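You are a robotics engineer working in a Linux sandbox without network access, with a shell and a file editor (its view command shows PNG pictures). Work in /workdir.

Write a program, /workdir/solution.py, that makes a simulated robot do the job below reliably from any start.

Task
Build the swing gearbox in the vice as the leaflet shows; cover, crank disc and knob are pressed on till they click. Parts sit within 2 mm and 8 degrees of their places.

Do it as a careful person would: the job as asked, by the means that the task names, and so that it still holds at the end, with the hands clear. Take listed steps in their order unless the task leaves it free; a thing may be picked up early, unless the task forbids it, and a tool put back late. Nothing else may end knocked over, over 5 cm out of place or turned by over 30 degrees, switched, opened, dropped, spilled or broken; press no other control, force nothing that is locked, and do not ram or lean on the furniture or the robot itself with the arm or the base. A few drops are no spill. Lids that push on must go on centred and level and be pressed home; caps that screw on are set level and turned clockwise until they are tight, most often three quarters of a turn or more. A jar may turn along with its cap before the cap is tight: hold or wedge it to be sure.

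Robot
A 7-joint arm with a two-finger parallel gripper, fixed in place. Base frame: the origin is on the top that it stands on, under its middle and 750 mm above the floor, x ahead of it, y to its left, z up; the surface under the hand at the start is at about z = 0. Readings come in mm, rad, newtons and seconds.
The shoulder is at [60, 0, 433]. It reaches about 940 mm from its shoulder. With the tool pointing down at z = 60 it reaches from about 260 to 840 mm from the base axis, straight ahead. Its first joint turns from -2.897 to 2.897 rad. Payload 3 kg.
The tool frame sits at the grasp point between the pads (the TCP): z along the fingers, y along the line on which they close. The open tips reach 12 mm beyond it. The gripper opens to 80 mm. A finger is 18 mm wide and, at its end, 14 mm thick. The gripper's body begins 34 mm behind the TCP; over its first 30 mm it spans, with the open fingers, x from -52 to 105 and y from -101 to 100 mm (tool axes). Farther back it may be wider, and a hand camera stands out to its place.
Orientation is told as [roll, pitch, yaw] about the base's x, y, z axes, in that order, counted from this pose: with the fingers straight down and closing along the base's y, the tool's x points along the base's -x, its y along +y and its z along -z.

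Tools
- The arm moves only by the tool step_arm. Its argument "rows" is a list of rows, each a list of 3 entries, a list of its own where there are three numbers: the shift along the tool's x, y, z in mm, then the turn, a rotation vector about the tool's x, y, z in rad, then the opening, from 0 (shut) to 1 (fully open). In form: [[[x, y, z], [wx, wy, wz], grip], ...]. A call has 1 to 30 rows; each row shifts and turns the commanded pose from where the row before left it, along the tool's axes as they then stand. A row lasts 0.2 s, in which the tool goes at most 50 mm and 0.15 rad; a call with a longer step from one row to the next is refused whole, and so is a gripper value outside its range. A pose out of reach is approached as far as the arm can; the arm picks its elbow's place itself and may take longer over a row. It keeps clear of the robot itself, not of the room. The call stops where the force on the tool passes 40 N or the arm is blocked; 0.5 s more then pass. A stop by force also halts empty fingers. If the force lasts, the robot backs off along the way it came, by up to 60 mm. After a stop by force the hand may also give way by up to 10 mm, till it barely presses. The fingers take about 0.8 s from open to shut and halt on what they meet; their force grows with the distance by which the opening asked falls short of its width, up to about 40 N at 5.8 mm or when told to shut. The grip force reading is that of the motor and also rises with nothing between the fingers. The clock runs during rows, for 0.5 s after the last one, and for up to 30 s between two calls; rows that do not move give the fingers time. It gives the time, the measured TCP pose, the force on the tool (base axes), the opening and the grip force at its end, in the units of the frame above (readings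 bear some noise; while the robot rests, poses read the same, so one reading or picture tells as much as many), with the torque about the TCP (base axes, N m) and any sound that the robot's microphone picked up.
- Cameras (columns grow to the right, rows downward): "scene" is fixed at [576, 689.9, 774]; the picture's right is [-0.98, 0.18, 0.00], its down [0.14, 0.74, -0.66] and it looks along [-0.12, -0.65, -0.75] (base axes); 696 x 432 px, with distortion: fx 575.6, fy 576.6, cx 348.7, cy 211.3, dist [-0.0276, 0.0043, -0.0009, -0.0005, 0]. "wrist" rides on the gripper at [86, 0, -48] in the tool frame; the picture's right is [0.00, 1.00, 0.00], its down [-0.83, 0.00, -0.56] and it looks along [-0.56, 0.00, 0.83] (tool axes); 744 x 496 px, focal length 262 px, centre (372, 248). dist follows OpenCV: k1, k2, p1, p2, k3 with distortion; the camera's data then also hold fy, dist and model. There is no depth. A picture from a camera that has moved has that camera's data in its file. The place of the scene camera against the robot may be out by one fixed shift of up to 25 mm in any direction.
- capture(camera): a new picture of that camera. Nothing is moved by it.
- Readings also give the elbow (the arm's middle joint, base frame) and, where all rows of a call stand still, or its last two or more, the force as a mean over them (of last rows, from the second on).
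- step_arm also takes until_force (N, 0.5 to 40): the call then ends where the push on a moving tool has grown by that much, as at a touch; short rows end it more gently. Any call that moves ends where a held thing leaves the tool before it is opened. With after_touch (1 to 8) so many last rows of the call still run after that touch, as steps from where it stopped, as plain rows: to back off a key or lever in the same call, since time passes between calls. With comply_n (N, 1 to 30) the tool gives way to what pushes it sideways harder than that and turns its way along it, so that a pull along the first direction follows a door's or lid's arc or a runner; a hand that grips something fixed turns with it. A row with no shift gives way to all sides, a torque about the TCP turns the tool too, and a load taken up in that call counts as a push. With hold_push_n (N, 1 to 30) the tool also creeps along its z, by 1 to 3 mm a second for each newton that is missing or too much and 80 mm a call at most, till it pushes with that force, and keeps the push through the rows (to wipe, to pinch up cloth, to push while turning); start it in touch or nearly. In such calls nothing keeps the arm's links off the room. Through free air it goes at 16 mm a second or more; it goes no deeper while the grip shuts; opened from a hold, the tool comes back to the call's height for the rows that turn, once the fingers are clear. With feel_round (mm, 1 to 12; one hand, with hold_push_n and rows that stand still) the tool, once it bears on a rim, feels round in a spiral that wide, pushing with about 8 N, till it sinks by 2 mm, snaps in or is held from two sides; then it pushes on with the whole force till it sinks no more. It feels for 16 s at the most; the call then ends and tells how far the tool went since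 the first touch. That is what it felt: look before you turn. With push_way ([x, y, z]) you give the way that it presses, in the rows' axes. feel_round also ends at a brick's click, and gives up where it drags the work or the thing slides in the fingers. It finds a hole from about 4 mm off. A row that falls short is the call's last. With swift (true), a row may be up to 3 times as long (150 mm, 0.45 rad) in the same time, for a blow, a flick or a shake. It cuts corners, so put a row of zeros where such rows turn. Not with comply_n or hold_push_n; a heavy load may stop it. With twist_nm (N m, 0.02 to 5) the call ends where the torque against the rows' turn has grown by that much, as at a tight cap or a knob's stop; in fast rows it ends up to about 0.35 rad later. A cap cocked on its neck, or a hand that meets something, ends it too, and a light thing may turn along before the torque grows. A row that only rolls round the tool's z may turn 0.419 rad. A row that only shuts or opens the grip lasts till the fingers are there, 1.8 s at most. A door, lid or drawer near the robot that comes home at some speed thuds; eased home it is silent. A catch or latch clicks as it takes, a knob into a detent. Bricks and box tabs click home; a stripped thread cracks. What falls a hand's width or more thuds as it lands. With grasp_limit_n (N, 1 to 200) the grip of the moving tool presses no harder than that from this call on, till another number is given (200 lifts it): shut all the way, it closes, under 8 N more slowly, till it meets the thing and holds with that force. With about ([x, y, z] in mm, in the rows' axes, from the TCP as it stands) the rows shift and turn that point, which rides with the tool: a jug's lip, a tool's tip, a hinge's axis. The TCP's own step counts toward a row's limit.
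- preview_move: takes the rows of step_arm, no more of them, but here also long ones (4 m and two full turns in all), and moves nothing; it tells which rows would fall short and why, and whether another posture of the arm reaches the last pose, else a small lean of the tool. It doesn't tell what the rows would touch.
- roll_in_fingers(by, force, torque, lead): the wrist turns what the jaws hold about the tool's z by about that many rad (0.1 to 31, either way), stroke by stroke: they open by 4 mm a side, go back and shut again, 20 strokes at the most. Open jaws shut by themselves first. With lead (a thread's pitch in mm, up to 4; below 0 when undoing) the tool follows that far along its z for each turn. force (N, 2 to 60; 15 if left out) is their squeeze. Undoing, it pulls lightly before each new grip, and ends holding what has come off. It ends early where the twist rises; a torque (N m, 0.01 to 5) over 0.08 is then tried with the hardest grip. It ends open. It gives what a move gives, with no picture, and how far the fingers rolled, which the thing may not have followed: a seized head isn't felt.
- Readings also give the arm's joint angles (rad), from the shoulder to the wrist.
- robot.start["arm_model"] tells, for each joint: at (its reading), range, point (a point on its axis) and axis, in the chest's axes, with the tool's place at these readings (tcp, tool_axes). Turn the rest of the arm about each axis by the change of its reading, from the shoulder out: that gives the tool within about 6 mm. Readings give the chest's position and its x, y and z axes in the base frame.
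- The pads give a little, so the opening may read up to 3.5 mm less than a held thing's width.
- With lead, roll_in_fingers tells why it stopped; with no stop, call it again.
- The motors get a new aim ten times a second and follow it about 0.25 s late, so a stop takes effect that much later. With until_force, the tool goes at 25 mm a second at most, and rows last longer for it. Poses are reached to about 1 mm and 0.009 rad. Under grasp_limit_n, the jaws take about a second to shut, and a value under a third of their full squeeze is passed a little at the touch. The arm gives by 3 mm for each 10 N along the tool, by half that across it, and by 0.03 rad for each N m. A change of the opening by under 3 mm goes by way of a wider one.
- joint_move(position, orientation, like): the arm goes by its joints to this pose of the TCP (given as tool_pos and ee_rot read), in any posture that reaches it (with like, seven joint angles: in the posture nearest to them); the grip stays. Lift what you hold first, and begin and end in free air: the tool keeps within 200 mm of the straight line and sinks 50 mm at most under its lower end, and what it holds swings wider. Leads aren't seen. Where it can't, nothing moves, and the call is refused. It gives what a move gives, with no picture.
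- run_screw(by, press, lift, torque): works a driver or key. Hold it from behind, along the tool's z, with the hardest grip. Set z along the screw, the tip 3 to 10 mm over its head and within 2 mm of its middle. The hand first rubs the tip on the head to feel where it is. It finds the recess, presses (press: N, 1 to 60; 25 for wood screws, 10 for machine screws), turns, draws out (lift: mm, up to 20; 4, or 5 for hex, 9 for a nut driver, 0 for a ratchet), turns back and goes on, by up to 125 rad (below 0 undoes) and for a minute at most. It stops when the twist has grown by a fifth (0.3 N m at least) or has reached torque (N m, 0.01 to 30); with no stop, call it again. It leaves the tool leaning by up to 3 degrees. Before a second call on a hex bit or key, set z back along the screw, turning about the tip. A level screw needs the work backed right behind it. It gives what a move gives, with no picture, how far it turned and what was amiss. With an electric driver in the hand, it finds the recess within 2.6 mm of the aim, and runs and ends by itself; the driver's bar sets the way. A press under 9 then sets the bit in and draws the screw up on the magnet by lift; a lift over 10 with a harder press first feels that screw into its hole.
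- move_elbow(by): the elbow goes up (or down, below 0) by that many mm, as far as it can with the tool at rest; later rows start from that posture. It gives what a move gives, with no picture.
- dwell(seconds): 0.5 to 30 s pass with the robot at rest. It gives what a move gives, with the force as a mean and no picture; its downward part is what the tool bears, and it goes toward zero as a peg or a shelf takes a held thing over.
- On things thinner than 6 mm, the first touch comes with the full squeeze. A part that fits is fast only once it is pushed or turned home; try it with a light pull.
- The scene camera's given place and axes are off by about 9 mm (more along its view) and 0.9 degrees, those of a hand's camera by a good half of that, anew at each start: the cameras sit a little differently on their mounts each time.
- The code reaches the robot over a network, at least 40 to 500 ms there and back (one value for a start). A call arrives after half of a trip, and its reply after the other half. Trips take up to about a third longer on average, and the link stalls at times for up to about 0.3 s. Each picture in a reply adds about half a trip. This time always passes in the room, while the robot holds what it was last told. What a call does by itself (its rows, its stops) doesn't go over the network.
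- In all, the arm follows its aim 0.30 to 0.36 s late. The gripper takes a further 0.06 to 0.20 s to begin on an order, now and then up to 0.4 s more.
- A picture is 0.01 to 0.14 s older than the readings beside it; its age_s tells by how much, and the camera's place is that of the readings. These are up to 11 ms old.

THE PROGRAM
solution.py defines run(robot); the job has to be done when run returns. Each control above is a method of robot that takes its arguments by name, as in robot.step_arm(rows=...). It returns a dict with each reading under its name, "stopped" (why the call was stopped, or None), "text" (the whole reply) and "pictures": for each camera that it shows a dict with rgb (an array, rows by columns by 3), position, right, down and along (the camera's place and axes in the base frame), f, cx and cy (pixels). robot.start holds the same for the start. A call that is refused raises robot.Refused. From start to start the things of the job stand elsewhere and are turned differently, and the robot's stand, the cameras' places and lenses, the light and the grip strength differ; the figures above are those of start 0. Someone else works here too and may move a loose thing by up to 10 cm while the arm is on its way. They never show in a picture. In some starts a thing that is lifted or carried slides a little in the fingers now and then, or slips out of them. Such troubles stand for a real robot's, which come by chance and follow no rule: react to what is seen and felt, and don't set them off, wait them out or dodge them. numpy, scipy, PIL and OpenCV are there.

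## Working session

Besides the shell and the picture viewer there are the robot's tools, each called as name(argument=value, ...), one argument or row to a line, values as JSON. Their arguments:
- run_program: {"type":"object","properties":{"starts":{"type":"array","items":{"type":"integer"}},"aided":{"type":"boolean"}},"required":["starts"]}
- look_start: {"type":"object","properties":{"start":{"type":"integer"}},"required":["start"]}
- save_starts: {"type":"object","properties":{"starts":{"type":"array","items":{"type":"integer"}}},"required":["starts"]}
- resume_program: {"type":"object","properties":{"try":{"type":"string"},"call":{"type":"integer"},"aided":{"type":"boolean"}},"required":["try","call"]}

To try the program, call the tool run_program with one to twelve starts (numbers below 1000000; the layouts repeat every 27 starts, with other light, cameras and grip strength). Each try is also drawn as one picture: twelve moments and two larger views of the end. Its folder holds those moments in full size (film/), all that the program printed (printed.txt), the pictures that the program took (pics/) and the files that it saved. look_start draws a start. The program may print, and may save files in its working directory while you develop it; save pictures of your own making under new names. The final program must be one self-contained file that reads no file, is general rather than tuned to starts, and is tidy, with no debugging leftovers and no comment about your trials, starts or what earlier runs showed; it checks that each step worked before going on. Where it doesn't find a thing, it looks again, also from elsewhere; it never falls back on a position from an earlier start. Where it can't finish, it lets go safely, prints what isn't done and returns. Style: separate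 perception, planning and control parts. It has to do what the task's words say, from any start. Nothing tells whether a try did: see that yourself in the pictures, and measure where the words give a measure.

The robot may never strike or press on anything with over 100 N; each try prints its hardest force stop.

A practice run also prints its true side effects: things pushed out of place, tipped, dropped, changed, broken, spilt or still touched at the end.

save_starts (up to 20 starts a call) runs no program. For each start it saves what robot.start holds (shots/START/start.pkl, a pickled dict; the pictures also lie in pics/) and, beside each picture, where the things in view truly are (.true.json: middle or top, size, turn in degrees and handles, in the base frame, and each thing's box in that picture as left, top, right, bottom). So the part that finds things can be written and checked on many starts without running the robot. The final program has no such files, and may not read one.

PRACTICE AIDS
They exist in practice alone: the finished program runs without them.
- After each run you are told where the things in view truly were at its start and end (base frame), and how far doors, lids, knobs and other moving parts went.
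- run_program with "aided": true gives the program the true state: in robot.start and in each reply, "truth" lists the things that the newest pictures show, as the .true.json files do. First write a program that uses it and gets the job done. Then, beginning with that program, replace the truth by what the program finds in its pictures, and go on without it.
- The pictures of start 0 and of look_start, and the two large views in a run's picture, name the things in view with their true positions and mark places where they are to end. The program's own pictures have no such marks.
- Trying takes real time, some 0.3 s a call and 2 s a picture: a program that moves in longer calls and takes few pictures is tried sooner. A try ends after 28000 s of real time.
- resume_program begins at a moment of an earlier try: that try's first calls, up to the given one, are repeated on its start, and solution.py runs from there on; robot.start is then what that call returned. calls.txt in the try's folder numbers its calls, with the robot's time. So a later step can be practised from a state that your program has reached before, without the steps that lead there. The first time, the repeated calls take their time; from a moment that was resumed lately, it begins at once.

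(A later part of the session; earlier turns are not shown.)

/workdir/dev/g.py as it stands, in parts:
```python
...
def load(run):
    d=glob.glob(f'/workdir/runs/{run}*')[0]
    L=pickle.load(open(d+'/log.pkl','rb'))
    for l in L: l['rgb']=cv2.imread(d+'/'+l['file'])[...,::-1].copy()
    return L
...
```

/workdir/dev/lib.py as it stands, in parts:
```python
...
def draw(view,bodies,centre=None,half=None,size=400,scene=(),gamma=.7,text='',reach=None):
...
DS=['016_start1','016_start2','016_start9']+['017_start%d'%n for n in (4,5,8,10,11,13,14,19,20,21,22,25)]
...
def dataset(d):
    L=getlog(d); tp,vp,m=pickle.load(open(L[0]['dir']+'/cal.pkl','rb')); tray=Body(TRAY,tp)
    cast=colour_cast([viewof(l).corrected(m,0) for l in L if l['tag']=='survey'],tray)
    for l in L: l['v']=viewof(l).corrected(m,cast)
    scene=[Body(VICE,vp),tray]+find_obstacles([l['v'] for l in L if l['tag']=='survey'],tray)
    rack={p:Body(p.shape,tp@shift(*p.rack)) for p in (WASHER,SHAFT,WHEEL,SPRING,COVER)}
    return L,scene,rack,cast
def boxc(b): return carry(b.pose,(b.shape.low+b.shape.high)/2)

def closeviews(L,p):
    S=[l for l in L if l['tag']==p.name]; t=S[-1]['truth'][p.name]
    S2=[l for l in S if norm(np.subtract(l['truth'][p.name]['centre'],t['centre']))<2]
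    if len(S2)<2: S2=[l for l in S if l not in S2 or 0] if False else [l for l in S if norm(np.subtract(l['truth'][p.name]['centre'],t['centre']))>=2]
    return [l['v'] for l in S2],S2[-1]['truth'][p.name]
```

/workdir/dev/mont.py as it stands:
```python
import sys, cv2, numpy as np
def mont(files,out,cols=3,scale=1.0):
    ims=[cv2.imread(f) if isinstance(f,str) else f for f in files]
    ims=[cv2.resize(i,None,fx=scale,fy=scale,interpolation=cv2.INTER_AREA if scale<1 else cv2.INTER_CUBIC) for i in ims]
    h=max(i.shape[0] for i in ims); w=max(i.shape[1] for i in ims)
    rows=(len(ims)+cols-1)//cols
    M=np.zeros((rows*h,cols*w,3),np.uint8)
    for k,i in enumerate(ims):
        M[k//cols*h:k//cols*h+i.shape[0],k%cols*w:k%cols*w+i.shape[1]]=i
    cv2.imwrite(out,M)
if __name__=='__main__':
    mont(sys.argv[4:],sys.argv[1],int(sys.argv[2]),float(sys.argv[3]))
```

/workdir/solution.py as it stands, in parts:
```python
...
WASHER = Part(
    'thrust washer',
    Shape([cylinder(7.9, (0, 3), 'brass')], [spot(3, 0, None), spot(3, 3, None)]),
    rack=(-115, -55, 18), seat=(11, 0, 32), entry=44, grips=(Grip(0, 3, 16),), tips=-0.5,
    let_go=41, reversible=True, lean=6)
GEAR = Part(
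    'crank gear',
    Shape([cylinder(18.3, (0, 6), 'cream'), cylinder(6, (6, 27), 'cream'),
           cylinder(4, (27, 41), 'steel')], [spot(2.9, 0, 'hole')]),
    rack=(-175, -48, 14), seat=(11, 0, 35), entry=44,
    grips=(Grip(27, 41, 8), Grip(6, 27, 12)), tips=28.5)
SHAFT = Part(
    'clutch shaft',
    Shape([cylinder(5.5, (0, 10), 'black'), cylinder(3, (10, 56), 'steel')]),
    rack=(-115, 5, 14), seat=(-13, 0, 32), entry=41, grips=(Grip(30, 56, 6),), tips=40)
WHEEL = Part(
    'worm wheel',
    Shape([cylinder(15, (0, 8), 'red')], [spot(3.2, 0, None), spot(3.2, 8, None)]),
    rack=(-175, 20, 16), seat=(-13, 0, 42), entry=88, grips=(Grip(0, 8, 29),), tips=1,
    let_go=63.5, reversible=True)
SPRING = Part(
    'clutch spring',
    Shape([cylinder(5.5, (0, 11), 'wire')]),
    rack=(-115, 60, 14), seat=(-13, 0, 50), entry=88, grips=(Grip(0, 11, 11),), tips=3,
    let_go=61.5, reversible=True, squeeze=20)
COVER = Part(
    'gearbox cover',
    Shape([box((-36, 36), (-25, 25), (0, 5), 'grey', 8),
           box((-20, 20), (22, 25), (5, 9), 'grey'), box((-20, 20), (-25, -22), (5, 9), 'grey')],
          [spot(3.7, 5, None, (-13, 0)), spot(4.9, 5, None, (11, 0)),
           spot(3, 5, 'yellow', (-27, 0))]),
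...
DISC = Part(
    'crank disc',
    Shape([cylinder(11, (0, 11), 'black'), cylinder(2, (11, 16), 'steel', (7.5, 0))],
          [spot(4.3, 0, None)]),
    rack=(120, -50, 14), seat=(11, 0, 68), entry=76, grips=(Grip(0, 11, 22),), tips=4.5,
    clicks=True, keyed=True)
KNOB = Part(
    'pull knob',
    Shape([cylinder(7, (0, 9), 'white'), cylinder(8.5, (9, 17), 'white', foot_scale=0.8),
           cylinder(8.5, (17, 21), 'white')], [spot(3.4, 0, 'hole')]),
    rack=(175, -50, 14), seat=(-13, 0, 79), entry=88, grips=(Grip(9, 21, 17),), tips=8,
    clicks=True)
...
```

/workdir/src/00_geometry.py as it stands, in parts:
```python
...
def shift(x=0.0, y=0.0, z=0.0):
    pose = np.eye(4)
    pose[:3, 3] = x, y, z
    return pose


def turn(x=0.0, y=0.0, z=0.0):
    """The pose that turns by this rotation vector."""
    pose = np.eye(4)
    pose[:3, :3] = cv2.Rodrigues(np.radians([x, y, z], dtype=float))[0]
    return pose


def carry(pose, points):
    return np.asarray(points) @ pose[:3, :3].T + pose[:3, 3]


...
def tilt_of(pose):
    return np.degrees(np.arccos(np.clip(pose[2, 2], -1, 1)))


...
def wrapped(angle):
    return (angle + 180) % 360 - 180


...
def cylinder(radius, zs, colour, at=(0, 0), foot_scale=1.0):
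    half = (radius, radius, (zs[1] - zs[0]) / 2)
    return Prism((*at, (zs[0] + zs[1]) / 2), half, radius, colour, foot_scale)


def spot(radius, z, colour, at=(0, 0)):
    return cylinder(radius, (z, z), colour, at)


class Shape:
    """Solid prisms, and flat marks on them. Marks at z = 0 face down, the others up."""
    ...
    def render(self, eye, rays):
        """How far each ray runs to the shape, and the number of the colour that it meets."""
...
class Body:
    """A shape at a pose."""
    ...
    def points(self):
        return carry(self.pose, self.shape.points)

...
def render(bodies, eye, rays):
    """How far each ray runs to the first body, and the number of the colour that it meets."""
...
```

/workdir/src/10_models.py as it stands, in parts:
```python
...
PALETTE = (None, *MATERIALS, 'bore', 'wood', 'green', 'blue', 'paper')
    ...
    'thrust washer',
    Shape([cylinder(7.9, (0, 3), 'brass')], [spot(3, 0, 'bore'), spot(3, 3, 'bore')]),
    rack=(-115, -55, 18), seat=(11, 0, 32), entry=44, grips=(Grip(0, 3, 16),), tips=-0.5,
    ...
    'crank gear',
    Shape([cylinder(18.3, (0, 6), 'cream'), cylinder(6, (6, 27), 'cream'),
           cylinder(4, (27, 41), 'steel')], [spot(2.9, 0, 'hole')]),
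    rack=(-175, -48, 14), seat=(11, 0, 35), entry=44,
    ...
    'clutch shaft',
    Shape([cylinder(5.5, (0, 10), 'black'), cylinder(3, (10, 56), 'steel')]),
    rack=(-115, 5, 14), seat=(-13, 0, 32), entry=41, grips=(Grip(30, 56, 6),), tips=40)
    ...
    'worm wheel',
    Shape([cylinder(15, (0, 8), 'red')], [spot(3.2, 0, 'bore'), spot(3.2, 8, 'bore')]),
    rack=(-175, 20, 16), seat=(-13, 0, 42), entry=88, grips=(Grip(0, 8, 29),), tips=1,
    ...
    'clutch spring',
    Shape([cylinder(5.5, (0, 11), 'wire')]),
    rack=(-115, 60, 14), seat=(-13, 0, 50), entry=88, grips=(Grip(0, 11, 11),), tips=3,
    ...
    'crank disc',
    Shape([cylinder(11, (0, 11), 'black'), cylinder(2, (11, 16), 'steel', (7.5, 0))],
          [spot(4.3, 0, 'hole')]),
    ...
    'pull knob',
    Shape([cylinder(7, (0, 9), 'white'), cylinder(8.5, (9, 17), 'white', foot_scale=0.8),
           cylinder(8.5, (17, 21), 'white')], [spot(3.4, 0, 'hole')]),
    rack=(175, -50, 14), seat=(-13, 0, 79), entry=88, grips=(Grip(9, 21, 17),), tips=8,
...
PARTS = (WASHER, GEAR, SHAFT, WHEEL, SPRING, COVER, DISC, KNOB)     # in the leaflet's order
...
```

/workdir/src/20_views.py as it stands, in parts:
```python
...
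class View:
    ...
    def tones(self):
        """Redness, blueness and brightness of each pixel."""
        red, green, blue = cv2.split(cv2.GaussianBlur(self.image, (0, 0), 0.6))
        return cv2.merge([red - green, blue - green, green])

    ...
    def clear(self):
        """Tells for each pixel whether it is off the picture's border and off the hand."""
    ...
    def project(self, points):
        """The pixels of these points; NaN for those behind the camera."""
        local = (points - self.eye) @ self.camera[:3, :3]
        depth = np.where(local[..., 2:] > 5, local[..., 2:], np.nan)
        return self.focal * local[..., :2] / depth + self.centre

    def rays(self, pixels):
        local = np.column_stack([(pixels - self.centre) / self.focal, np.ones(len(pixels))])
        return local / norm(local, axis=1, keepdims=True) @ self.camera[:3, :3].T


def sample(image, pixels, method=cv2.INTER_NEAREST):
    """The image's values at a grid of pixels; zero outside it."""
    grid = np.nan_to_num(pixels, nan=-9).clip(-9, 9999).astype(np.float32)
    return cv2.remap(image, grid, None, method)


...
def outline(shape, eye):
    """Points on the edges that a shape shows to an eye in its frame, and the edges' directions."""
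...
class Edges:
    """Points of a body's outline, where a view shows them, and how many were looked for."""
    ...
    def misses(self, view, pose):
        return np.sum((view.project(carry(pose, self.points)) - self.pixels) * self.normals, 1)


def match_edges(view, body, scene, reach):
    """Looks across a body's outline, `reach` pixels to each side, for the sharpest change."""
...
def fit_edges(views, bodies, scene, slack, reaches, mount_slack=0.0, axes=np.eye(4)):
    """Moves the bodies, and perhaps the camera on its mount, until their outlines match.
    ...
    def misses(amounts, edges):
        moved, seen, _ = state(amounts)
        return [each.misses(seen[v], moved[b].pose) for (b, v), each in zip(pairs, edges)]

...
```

View /workdir/v/b.png

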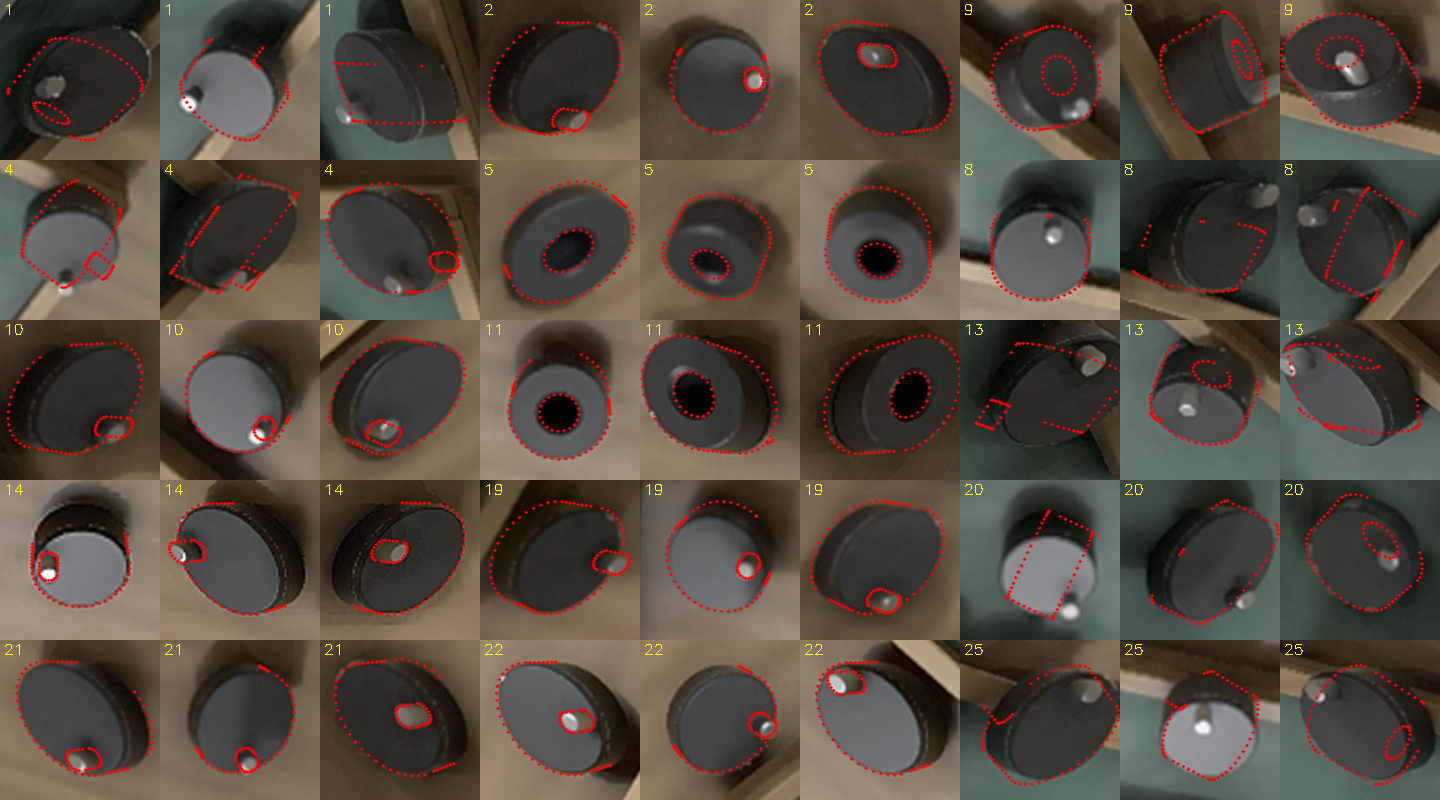

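View /workdir/v/a.png

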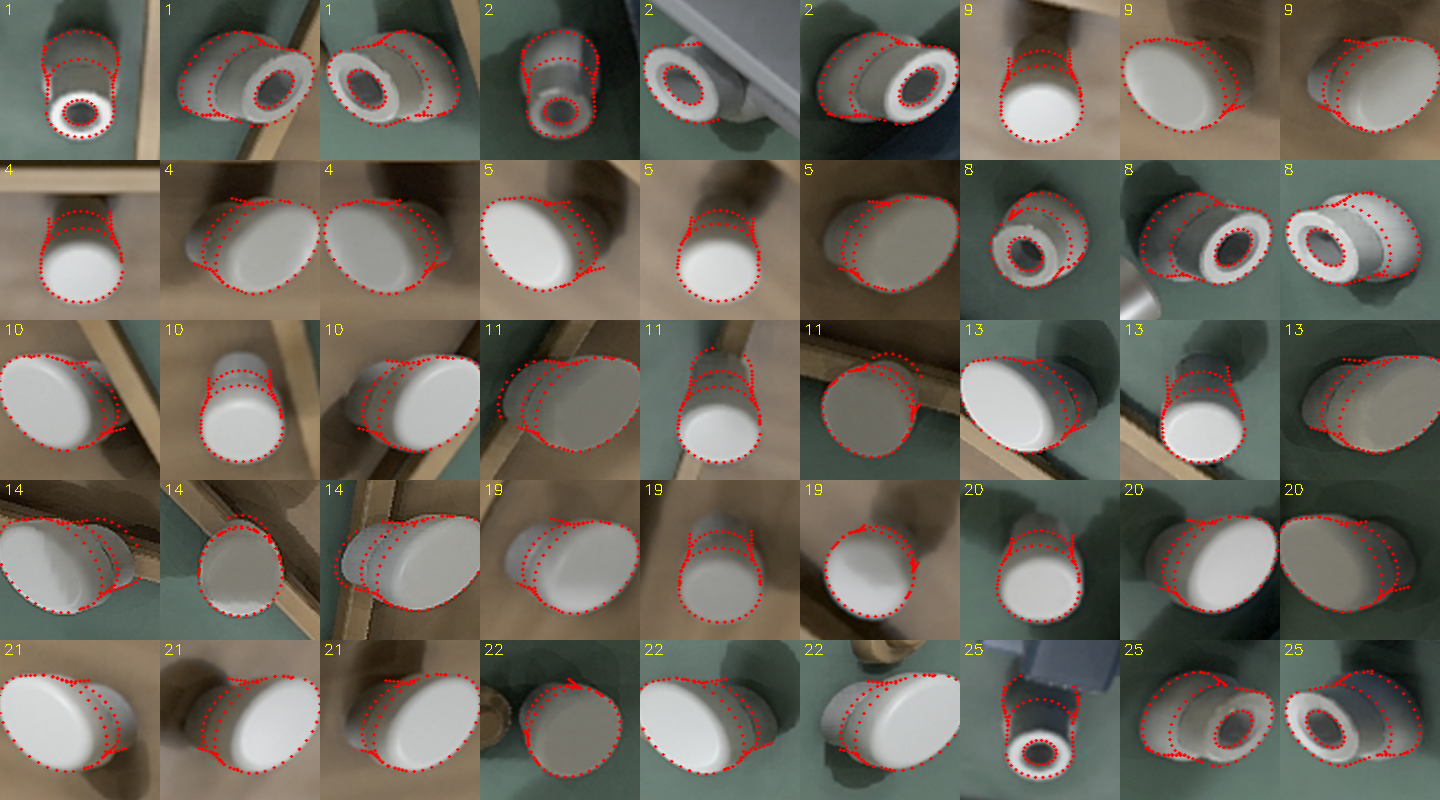

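```bash
cd /workdir/dev && cat > t_dims.py <<'E'
from lib import *
# radial / axial residuals per solid with true upright poses (xy,yaw refit)
def cases(p):
    for d in DS:
        L,scene,rack,cast=D[d]; sc=scene+[b for q,b in rack.items() if q is not p]; dz=scene[1].pose[2,3]
        if p in rack: yield d,[l['v'] for l in L if norm(l['v'].eye-rack[p].middle)<230],rack[p].pose,sc; continue
        V,tr=closeviews(L,p); t=tr.get('tilt',0)
        if t==0: yield d,V,shift(*tr['centre'][:2],tr['foot_top_z'][0]+dz)@turn(z=tr['yaw']),sc
        elif t==180: yield d,V,shift(*tr['centre'][:2],tr['foot_top_z'][1]+dz)@turn(x=180),sc
D={d:dataset(d) for d in DS}
def fitdims(p,make,x0,rounds=3):
    x=np.array(x0,float); CS=[c for c in cases(p) if c[1]]
    for r in range(rounds):
        sh=make(x); A=[];b=[]; shares=[]; B=[]
        for d,V,P,sc in CS:
            [bd],[s],_=fit_edges(V,[Body(sh,P)],sc,(2,2,0,0,0,10 if p.keyed else 0),(3,2,1.5)); shares.append(s); B.append(bd)
            for v in V:
                e=match_edges(v,bd,sc,2)
                if not len(e.points): continue
                m=e.misses(v,bd.pose); eye=carry(inv(bd.pose),v.eye); J=[]
                p0,d0=outline(sh,eye)
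                for k in range(len(x)):
                    y=x.copy(); y[k]+=.05; p1,d1=outline(make(y),eye)
                    i0=norm(e.points[:,None]-p0,axis=2).argmin(1)
                    i=(norm(e.points[:,None]-p1,axis=2)+3*(1-abs(d0[i0]@d1.T))).argmin(1)
                    dd=p1[i]-e.points; dd-=d1[i]*np.sum(dd*d1[i],1,keepdims=True); dd[norm(dd,axis=1)>.08]=0
                    J.append((Edges(e.points+dd,e.pixels,e.normals,0).misses(v,bd.pose)-m)/.05)
                A.append(np.transpose(J)); b.append(m)
        A=np.vstack(A); b=np.concatenate(b)
        dx=least_squares(lambda z:np.r_[A@z+b,z*.5],np.zeros(len(x)),loss='cauchy',f_scale=.5).x; x+=dx
        print(p.name,x,'share %.2f'%np.mean(shares))
    return [(c,b) for c,b in zip(CS,B)]
if __name__=='__main__':
    out={}
    out['disc']=fitdims(DISC,lambda x:Shape([cylinder(x[0],(0,x[1]),'black'),cylinder(x[2],(x[1],x[3]),'steel',(x[4],0))]),[11,11,1.7,16,8])
    out['knob']=fitdims(KNOB,lambda x:Shape([cylinder(x[0],(0,x[1]),'white'),cylinder(x[2],(x[1],x[3]),'white',foot_scale=x[4]/x[2]),cylinder(x[2],(x[3],x[5]),'white')],[spot(x[6],0,'hole')]),[6.5,9,8.2,14,7,20,3.4],6)
    out['gear']=fitdims(GEAR,lambda x:Shape([cylinder(x[0],(0,x[1]),'cream'),cylinder(x[2],(x[1],x[3]),'cream'),cylinder(x[4],(x[3],x[5]),'steel')]),[18.3,6,6,27,4,41])
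    fitdims(SHAFT,lambda x:Shape([cylinder(x[0],(0,x[1]),'black'),cylinder(x[2],(x[1],x[3]),'steel')]),[5.5,10,3,56])
    fitdims(WHEEL,lambda x:Shape([cylinder(x[0],(0,x[1]),'red')],[spot(x[2],x[1],'bore')]),[15,8,3.2])
    fitdims(WASHER,lambda x:Shape([cylinder(x[0],(0,x[1]),'brass')],[spot(x[2],x[1],'bore')]),[7.9,3,3])
    fitdims(SPRING,lambda x:Shape([cylinder(x[0],(0,x[1]),'wire')]),[5.5,11])
E
python t_dims.py
cat > t_rack.py <<'E'
from lib import *
ims=[]
for p in (WASHER,SHAFT,WHEEL,SPRING,COVER):
    c=[]
    for d in DS[::2]:
        L,scene,rack,cast=dataset(d); b=rack[p]
        vs=[l['v'] for l in L if sample(l['v'].clear,l['v'].project(b.points)[None]).all()]
        v=min(vs,key=lambda v:(b.middle-v.eye)@v.camera[:3,2]+norm(b.middle-v.eye)); c.append((norm(b.middle-v.eye),draw(v,[b],boxc(b),p.shape.radius*1.4,280,scene)))
    ims+=[i for _,i in sorted(c,key=lambda a:a[0])[:5]]
mont(ims,'/workdir/v/a.png',5)
E
python t_rack.py
```

```text
crank disc [10.84 10.46  1.7  15.93  7.81] share 0.66
crank disc [10.81 10.45  1.74 15.78  7.68] share 0.81
crank disc [10.79 10.46  1.74 15.77  7.64] share 0.82
pull knob [ 6.33  9.99  8.5  13.52  7.52 19.57  3.84] share 0.56
pull knob [ 6.33 10.63  8.54 12.57  7.85 19.57  4.03] share 0.69
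pull knob [ 6.32 10.    8.53 12.25  7.42 19.61  4.08] share 0.79
pull knob [ 6.35  9.53  8.52 12.14  6.95 19.62  4.09] share 0.80
pull knob [ 6.37  9.29  8.52 12.1   6.68 19.62  4.1 ] share 0.81
pull knob [ 6.37  9.12  8.52 12.09  6.54 19.62  4.1 ] share 0.80
crank gear [18.29  6.06  6.36 26.46  3.99 39.96] share 0.46
crank gear [18.2   6.19  6.43 26.33  3.99 39.31] share 0.55
crank gear [17.96  6.28  6.45 26.3   4.   39.19] share 0.57
clutch shaft [ 5.9   9.84  3.01 55.03] share 0.71
clutch shaft [ 6.03  9.79  3.02 54.45] share 0.78
clutch shaft [ 6.06  9.76  3.02 54.22] share 0.80
worm wheel [15.12  8.02  3.24] share 0.68
worm wheel [15.28  8.    3.26] share 0.68
worm wheel [15.42  7.96  3.29] share 0.72
thrust washer [7.66 3.02 3.31] share 0.67
thrust washer [7.61 3.01 3.57] share 0.77
thrust washer [7.59 3.   3.63] share 0.83
clutch spring [ 5.3  10.83] share 0.56
clutch spring [ 5.24 10.77] share 0.65
clutch spring [ 5.23 10.71] share 0.64
```

View /workdir/v/a.png

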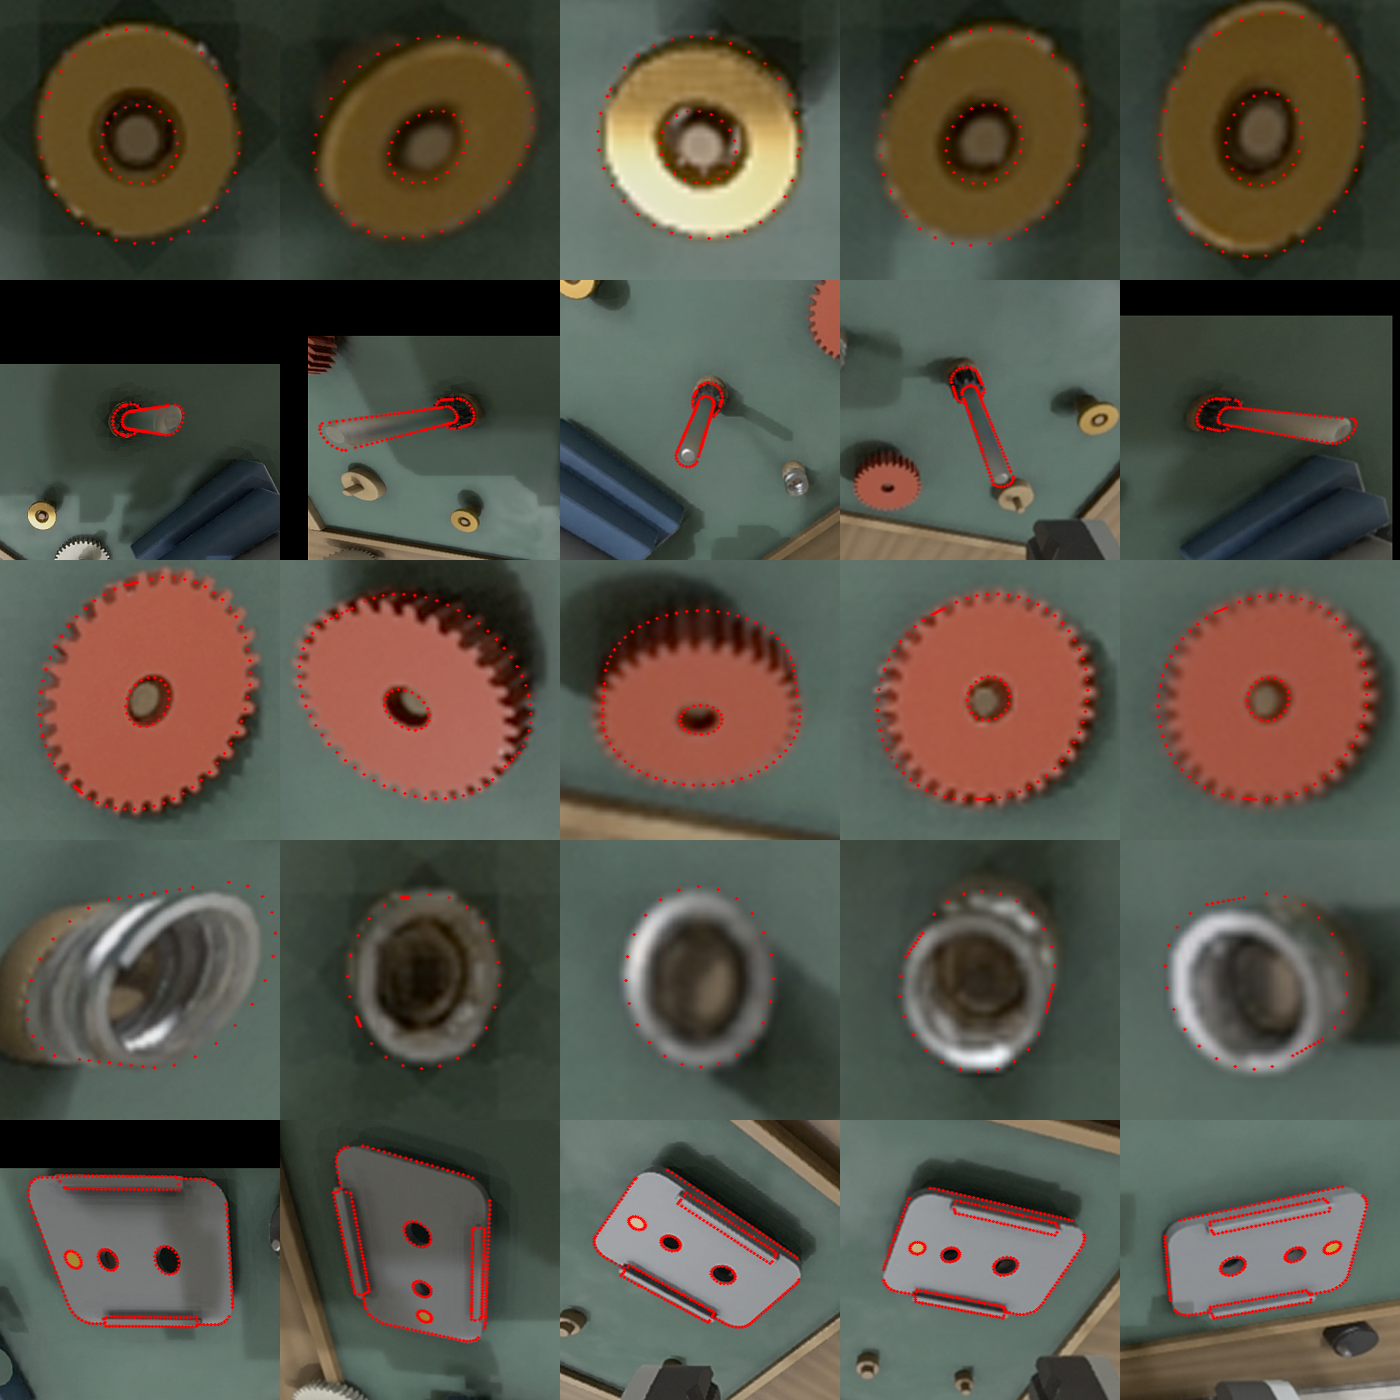

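```bash
cd /workdir && python - <<'E'
p='/workdir/src/10_models.py'; s=open(p).read()
def rep(a,b):
    global s
    assert a in s,a
    s=s.replace(a,b)
rep("cylinder(7.9, (0, 3), 'brass')], [spot(3, 0, 'bore'), spot(3, 3, 'bore')]","cylinder(7.7, (0, 3), 'brass')], [spot(3.6, 0, 'bore'), spot(3.6, 3, 'bore')]")
rep("""cylinder(18.3, (0, 6), 'cream'), cylinder(6, (6, 27), 'cream'),
           cylinder(4, (27, 41), 'steel')""","""cylinder(18.2, (0, 6), 'cream'), cylinder(6.4, (6, 26.5), 'cream'),
           cylinder(4, (26.5, 39.6), 'steel')""")
rep("cylinder(5.5, (0, 10), 'black'), cylinder(3, (10, 56), 'steel')","cylinder(5.8, (0, 10), 'black'), cylinder(3, (10, 54.6), 'steel')")
rep("cylinder(15, (0, 8), 'red')","cylinder(15.3, (0, 8), 'red')")
rep("Shape([cylinder(5.5, (0, 11), 'wire')])","Shape([cylinder(5.3, (0, 10.7), 'wire')], [spot(3.9, 0, 'hole'), spot(3.9, 10.7, 'hole')])")
rep("cylinder(11, (0, 11), 'black'), cylinder(2, (11, 16), 'steel', (7.5, 0))","cylinder(10.8, (0, 10.5), 'black'), cylinder(1.75, (10.5, 15.8), 'steel', (7.6, 0))")
rep("""cylinder(7, (0, 9), 'white'), cylinder(8.5, (9, 17), 'white', foot_scale=0.8),
           cylinder(8.5, (17, 21), 'white')], [spot(3.4, 0, 'hole')]""","""cylinder(6.4, (0, 9), 'white'), cylinder(8.5, (9, 12), 'white', foot_scale=0.77),
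           cylinder(8.5, (12, 19.8), 'white')], [spot(4, 0, 'hole')]""")
open(p,'w').write(s)
E
cd dev; cat > t_true.py <<'E'
from lib import *
out={}
for d in DS:
    L,scene,rack,cast=dataset(d); dz=scene[1].pose[2,3]
    for p in PARTS:
        sc=scene+[b for q,b in rack.items() if q is not p]
        if p in rack:
            V=[l['v'] for l in L if norm(l['v'].eye-rack[p].middle)<330]; out[d,p.name]=fit_edges(V,[rack[p]],sc,(1,1,0,0,0,0),(2,1.5))[0][0].pose; continue
        V,tr=closeviews(L,p); t=tr.get('tilt',0); h={GEAR:41,DISC:16,KNOB:21}[p]
        H=[]
        for tw in range(0,360,15 if t%180 else 360):
            R=turn(z=tw)@turn(y=t)
            sp=max(range(0,360,2),key=lambda s:-abs(wrapped(np.degrees(np.arctan2(*(R@turn(z=s))[1::-1,0]))-tr['yaw'])))
            H.append(shift(*tr['centre'])@shift(z=dz)@R@turn(z=sp)@shift(z=-h/2))
        if t==0: H[0][2,3]=tr['foot_top_z'][0]+dz
        if t==180: H[0][2,3]=tr['foot_top_z'][1]+dz
        F=[fit_edges(V,[Body(p.shape,P)],sc,(1,1,0,0,0,0) if t%180==0 else (1,1,1,3,3,5 if p.keyed else 0),(3,2,1.5),axes=P) for P in H]
        f=max(F,key=lambda f:f[1][0]); out[d,p.name]=f[0][0].pose
        if t%180: print(d,p.name,t,'%.1f %.2f'%(tilt_of(f[0][0].pose),f[1][0]))
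pickle.dump(out,open('true.pkl','wb'))
E
python t_true.py
cat > t_col.py <<'E'
from lib import *
TR=pickle.load(open('true.pkl','rb')); S={}
for d in DS:
    L,scene,rack,cast=dataset(d)
    for p in PARTS:
        b=Body(p.shape,TR[d,p.name]); sc=scene+[b for q,b in rack.items() if q is not p]
        V=[l['v'] for l in L if norm(l['v'].eye-b.middle)<330 and p.name in l['truth'] and norm(l['truth'][p.name]['centre']-boxc(b))<4 and l['tag'] in('survey',p.name) or p in rack and norm(l['v'].eye-b.middle)<200]
        for v in V:
            px=v.project(b.points)
            if np.isnan(px).any(): continue
            lo=px.min(0).astype(int).clip(0,(743,495)); hi=px.max(0).astype(int).clip(0,(743,495))
            if (hi-lo).min()<4: continue
            g=np.mgrid[lo[0]:hi[0]+1,lo[1]:hi[1]+1].T; r=v.rays(g.reshape(-1,2)); dep,col=render([b],v.eye,r); d2,c2=render(sc,v.eye,r)
            col=(col*(dep<d2)).reshape(g.shape[:2])*v.clear[g[...,1],g[...,0]]; T=v.tones[g[...,1],g[...,0]]
            for c in np.unique(col[col>0]):
                m=cv2.erode(np.uint8(col==c),np.ones((2,2)),borderValue=0)>0
                if m.sum()>3:
                    i=np.random.randint(m.sum(),size=80); S.setdefault((p.name,PALETTE[c]),[]).append(np.c_[T[m][i],(c2.reshape(m.shape)[m][i]==PALETTE.index('green'))])
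    for l in L[::2]:
        v=l['v']; g=np.random.randint(0,(744,496),size=(400,2)); dep,col=render(scene,v.eye,v.rays(g)); ok=v.clear[g[:,1],g[:,0]]>0
        for c in('wood','green'): m=ok&(col==PALETTE.index(c)); S.setdefault(('bg',c),[]).append(np.c_[v.tones[g[m,1],g[m,0]],np.full(m.sum(),c=='green')])
S={k:np.vstack(v) for k,v in S.items()}; pickle.dump(S,open('col.pkl','wb')); ims=[]
for k,X in S.items():
    if k[1] in('bore','yellow'): continue
    print(k,len(X),X[:,:3].mean(0),X[:,:3].std(0))
    im=np.full((200,470,3),255,np.uint8)
    for o in(60,340): cv2.line(im,(o+20,0),(o+20,200),(200,200,200))
    for x in X[np.random.randint(len(X),size=2500)]:
        for o,j in((80,0),(360,1)): cv2.circle(im,(int(o+x[j]*170),int(200-(x[2]-2.4)*60)),0,(0,140,0) if x[3] else (0,80,200))
    cv2.putText(im,' '.join(k),(3,14),0,.5,(0,0,0),1); cv2.rectangle(im,(0,0),(469,199),(0,0,0)); ims.append(im)
mont(ims,'/workdir/v/a.png',3)
E
python t_col.py
```

```text
016_start1 crank disc 21 20.3 0.85
016_start2 crank gear 37 37.2 0.66
016_start9 crank gear 17 15.5 0.63
016_start9 crank disc 55 53.2 0.88
017_start4 crank gear 25 25.5 0.60
017_start5 crank disc 162 161.6 0.78
017_start8 crank disc 15 14.0 0.84
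017_start10 crank gear 38 38.2 0.62
017_start11 crank disc 162 162.8 0.76
017_start13 crank disc 19 19.2 0.85
017_start25 crank gear 112 111.5 0.57
('thrust washer', 'brass') 6960 [ 0.24 -0.66  4.47] [0.08 0.16 0.38]
('crank gear', 'cream') 8240 [ 0.04 -0.13  4.76] [0.03 0.05 0.38]
('crank gear', 'steel') 7760 [ 0.06 -0.14  4.48] [0.06 0.07 0.28]
('clutch shaft', 'black') 7360 [-0.03 -0.11  3.3 ] [0.09 0.09 0.42]
('clutch shaft', 'steel') 7200 [-0.11 -0.1   4.25] [0.11 0.05 0.25]
('worm wheel', 'red') 5920 [ 0.77 -0.29  4.04] [0.13 0.07 0.41]
('clutch spring', 'wire') 7280 [-0.   -0.08  4.39] [0.04 0.05 0.29]
('clutch spring', 'hole') 7120 [ 0.02 -0.07  4.3 ] [0.05 0.08 0.47]
('gearbox cover', 'grey') 8480 [-0.03  0.01  4.64] [0.02 0.04 0.33]
('crank disc', 'black') 8480 [ 0.02 -0.07  3.69] [0.08 0.09 0.46]
('crank disc', 'steel') 7360 [ 0.04 -0.08  4.33] [0.06 0.07 0.52]
('pull knob', 'white') 8080 [-0.01 -0.06  4.71] [0.05 0.07 0.52]
('pull knob', 'hole') 2480 [-0.02 -0.02  4.22] [0.02 0.02 0.41]
('bg', 'wood') 25165 [ 0.18 -0.27  4.54] [0.05 0.08 0.35]
('bg', 'green') 10150 [-0.19 -0.12  4.32] [0.11 0.06 0.39]
('crank disc', 'hole') 960 [-0.01  0.01  2.53] [0.04 0.05 0.36]
('crank gear', 'hole') 320 [ 0.18 -0.43  3.32] [0.03 0.08 0.34]
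```

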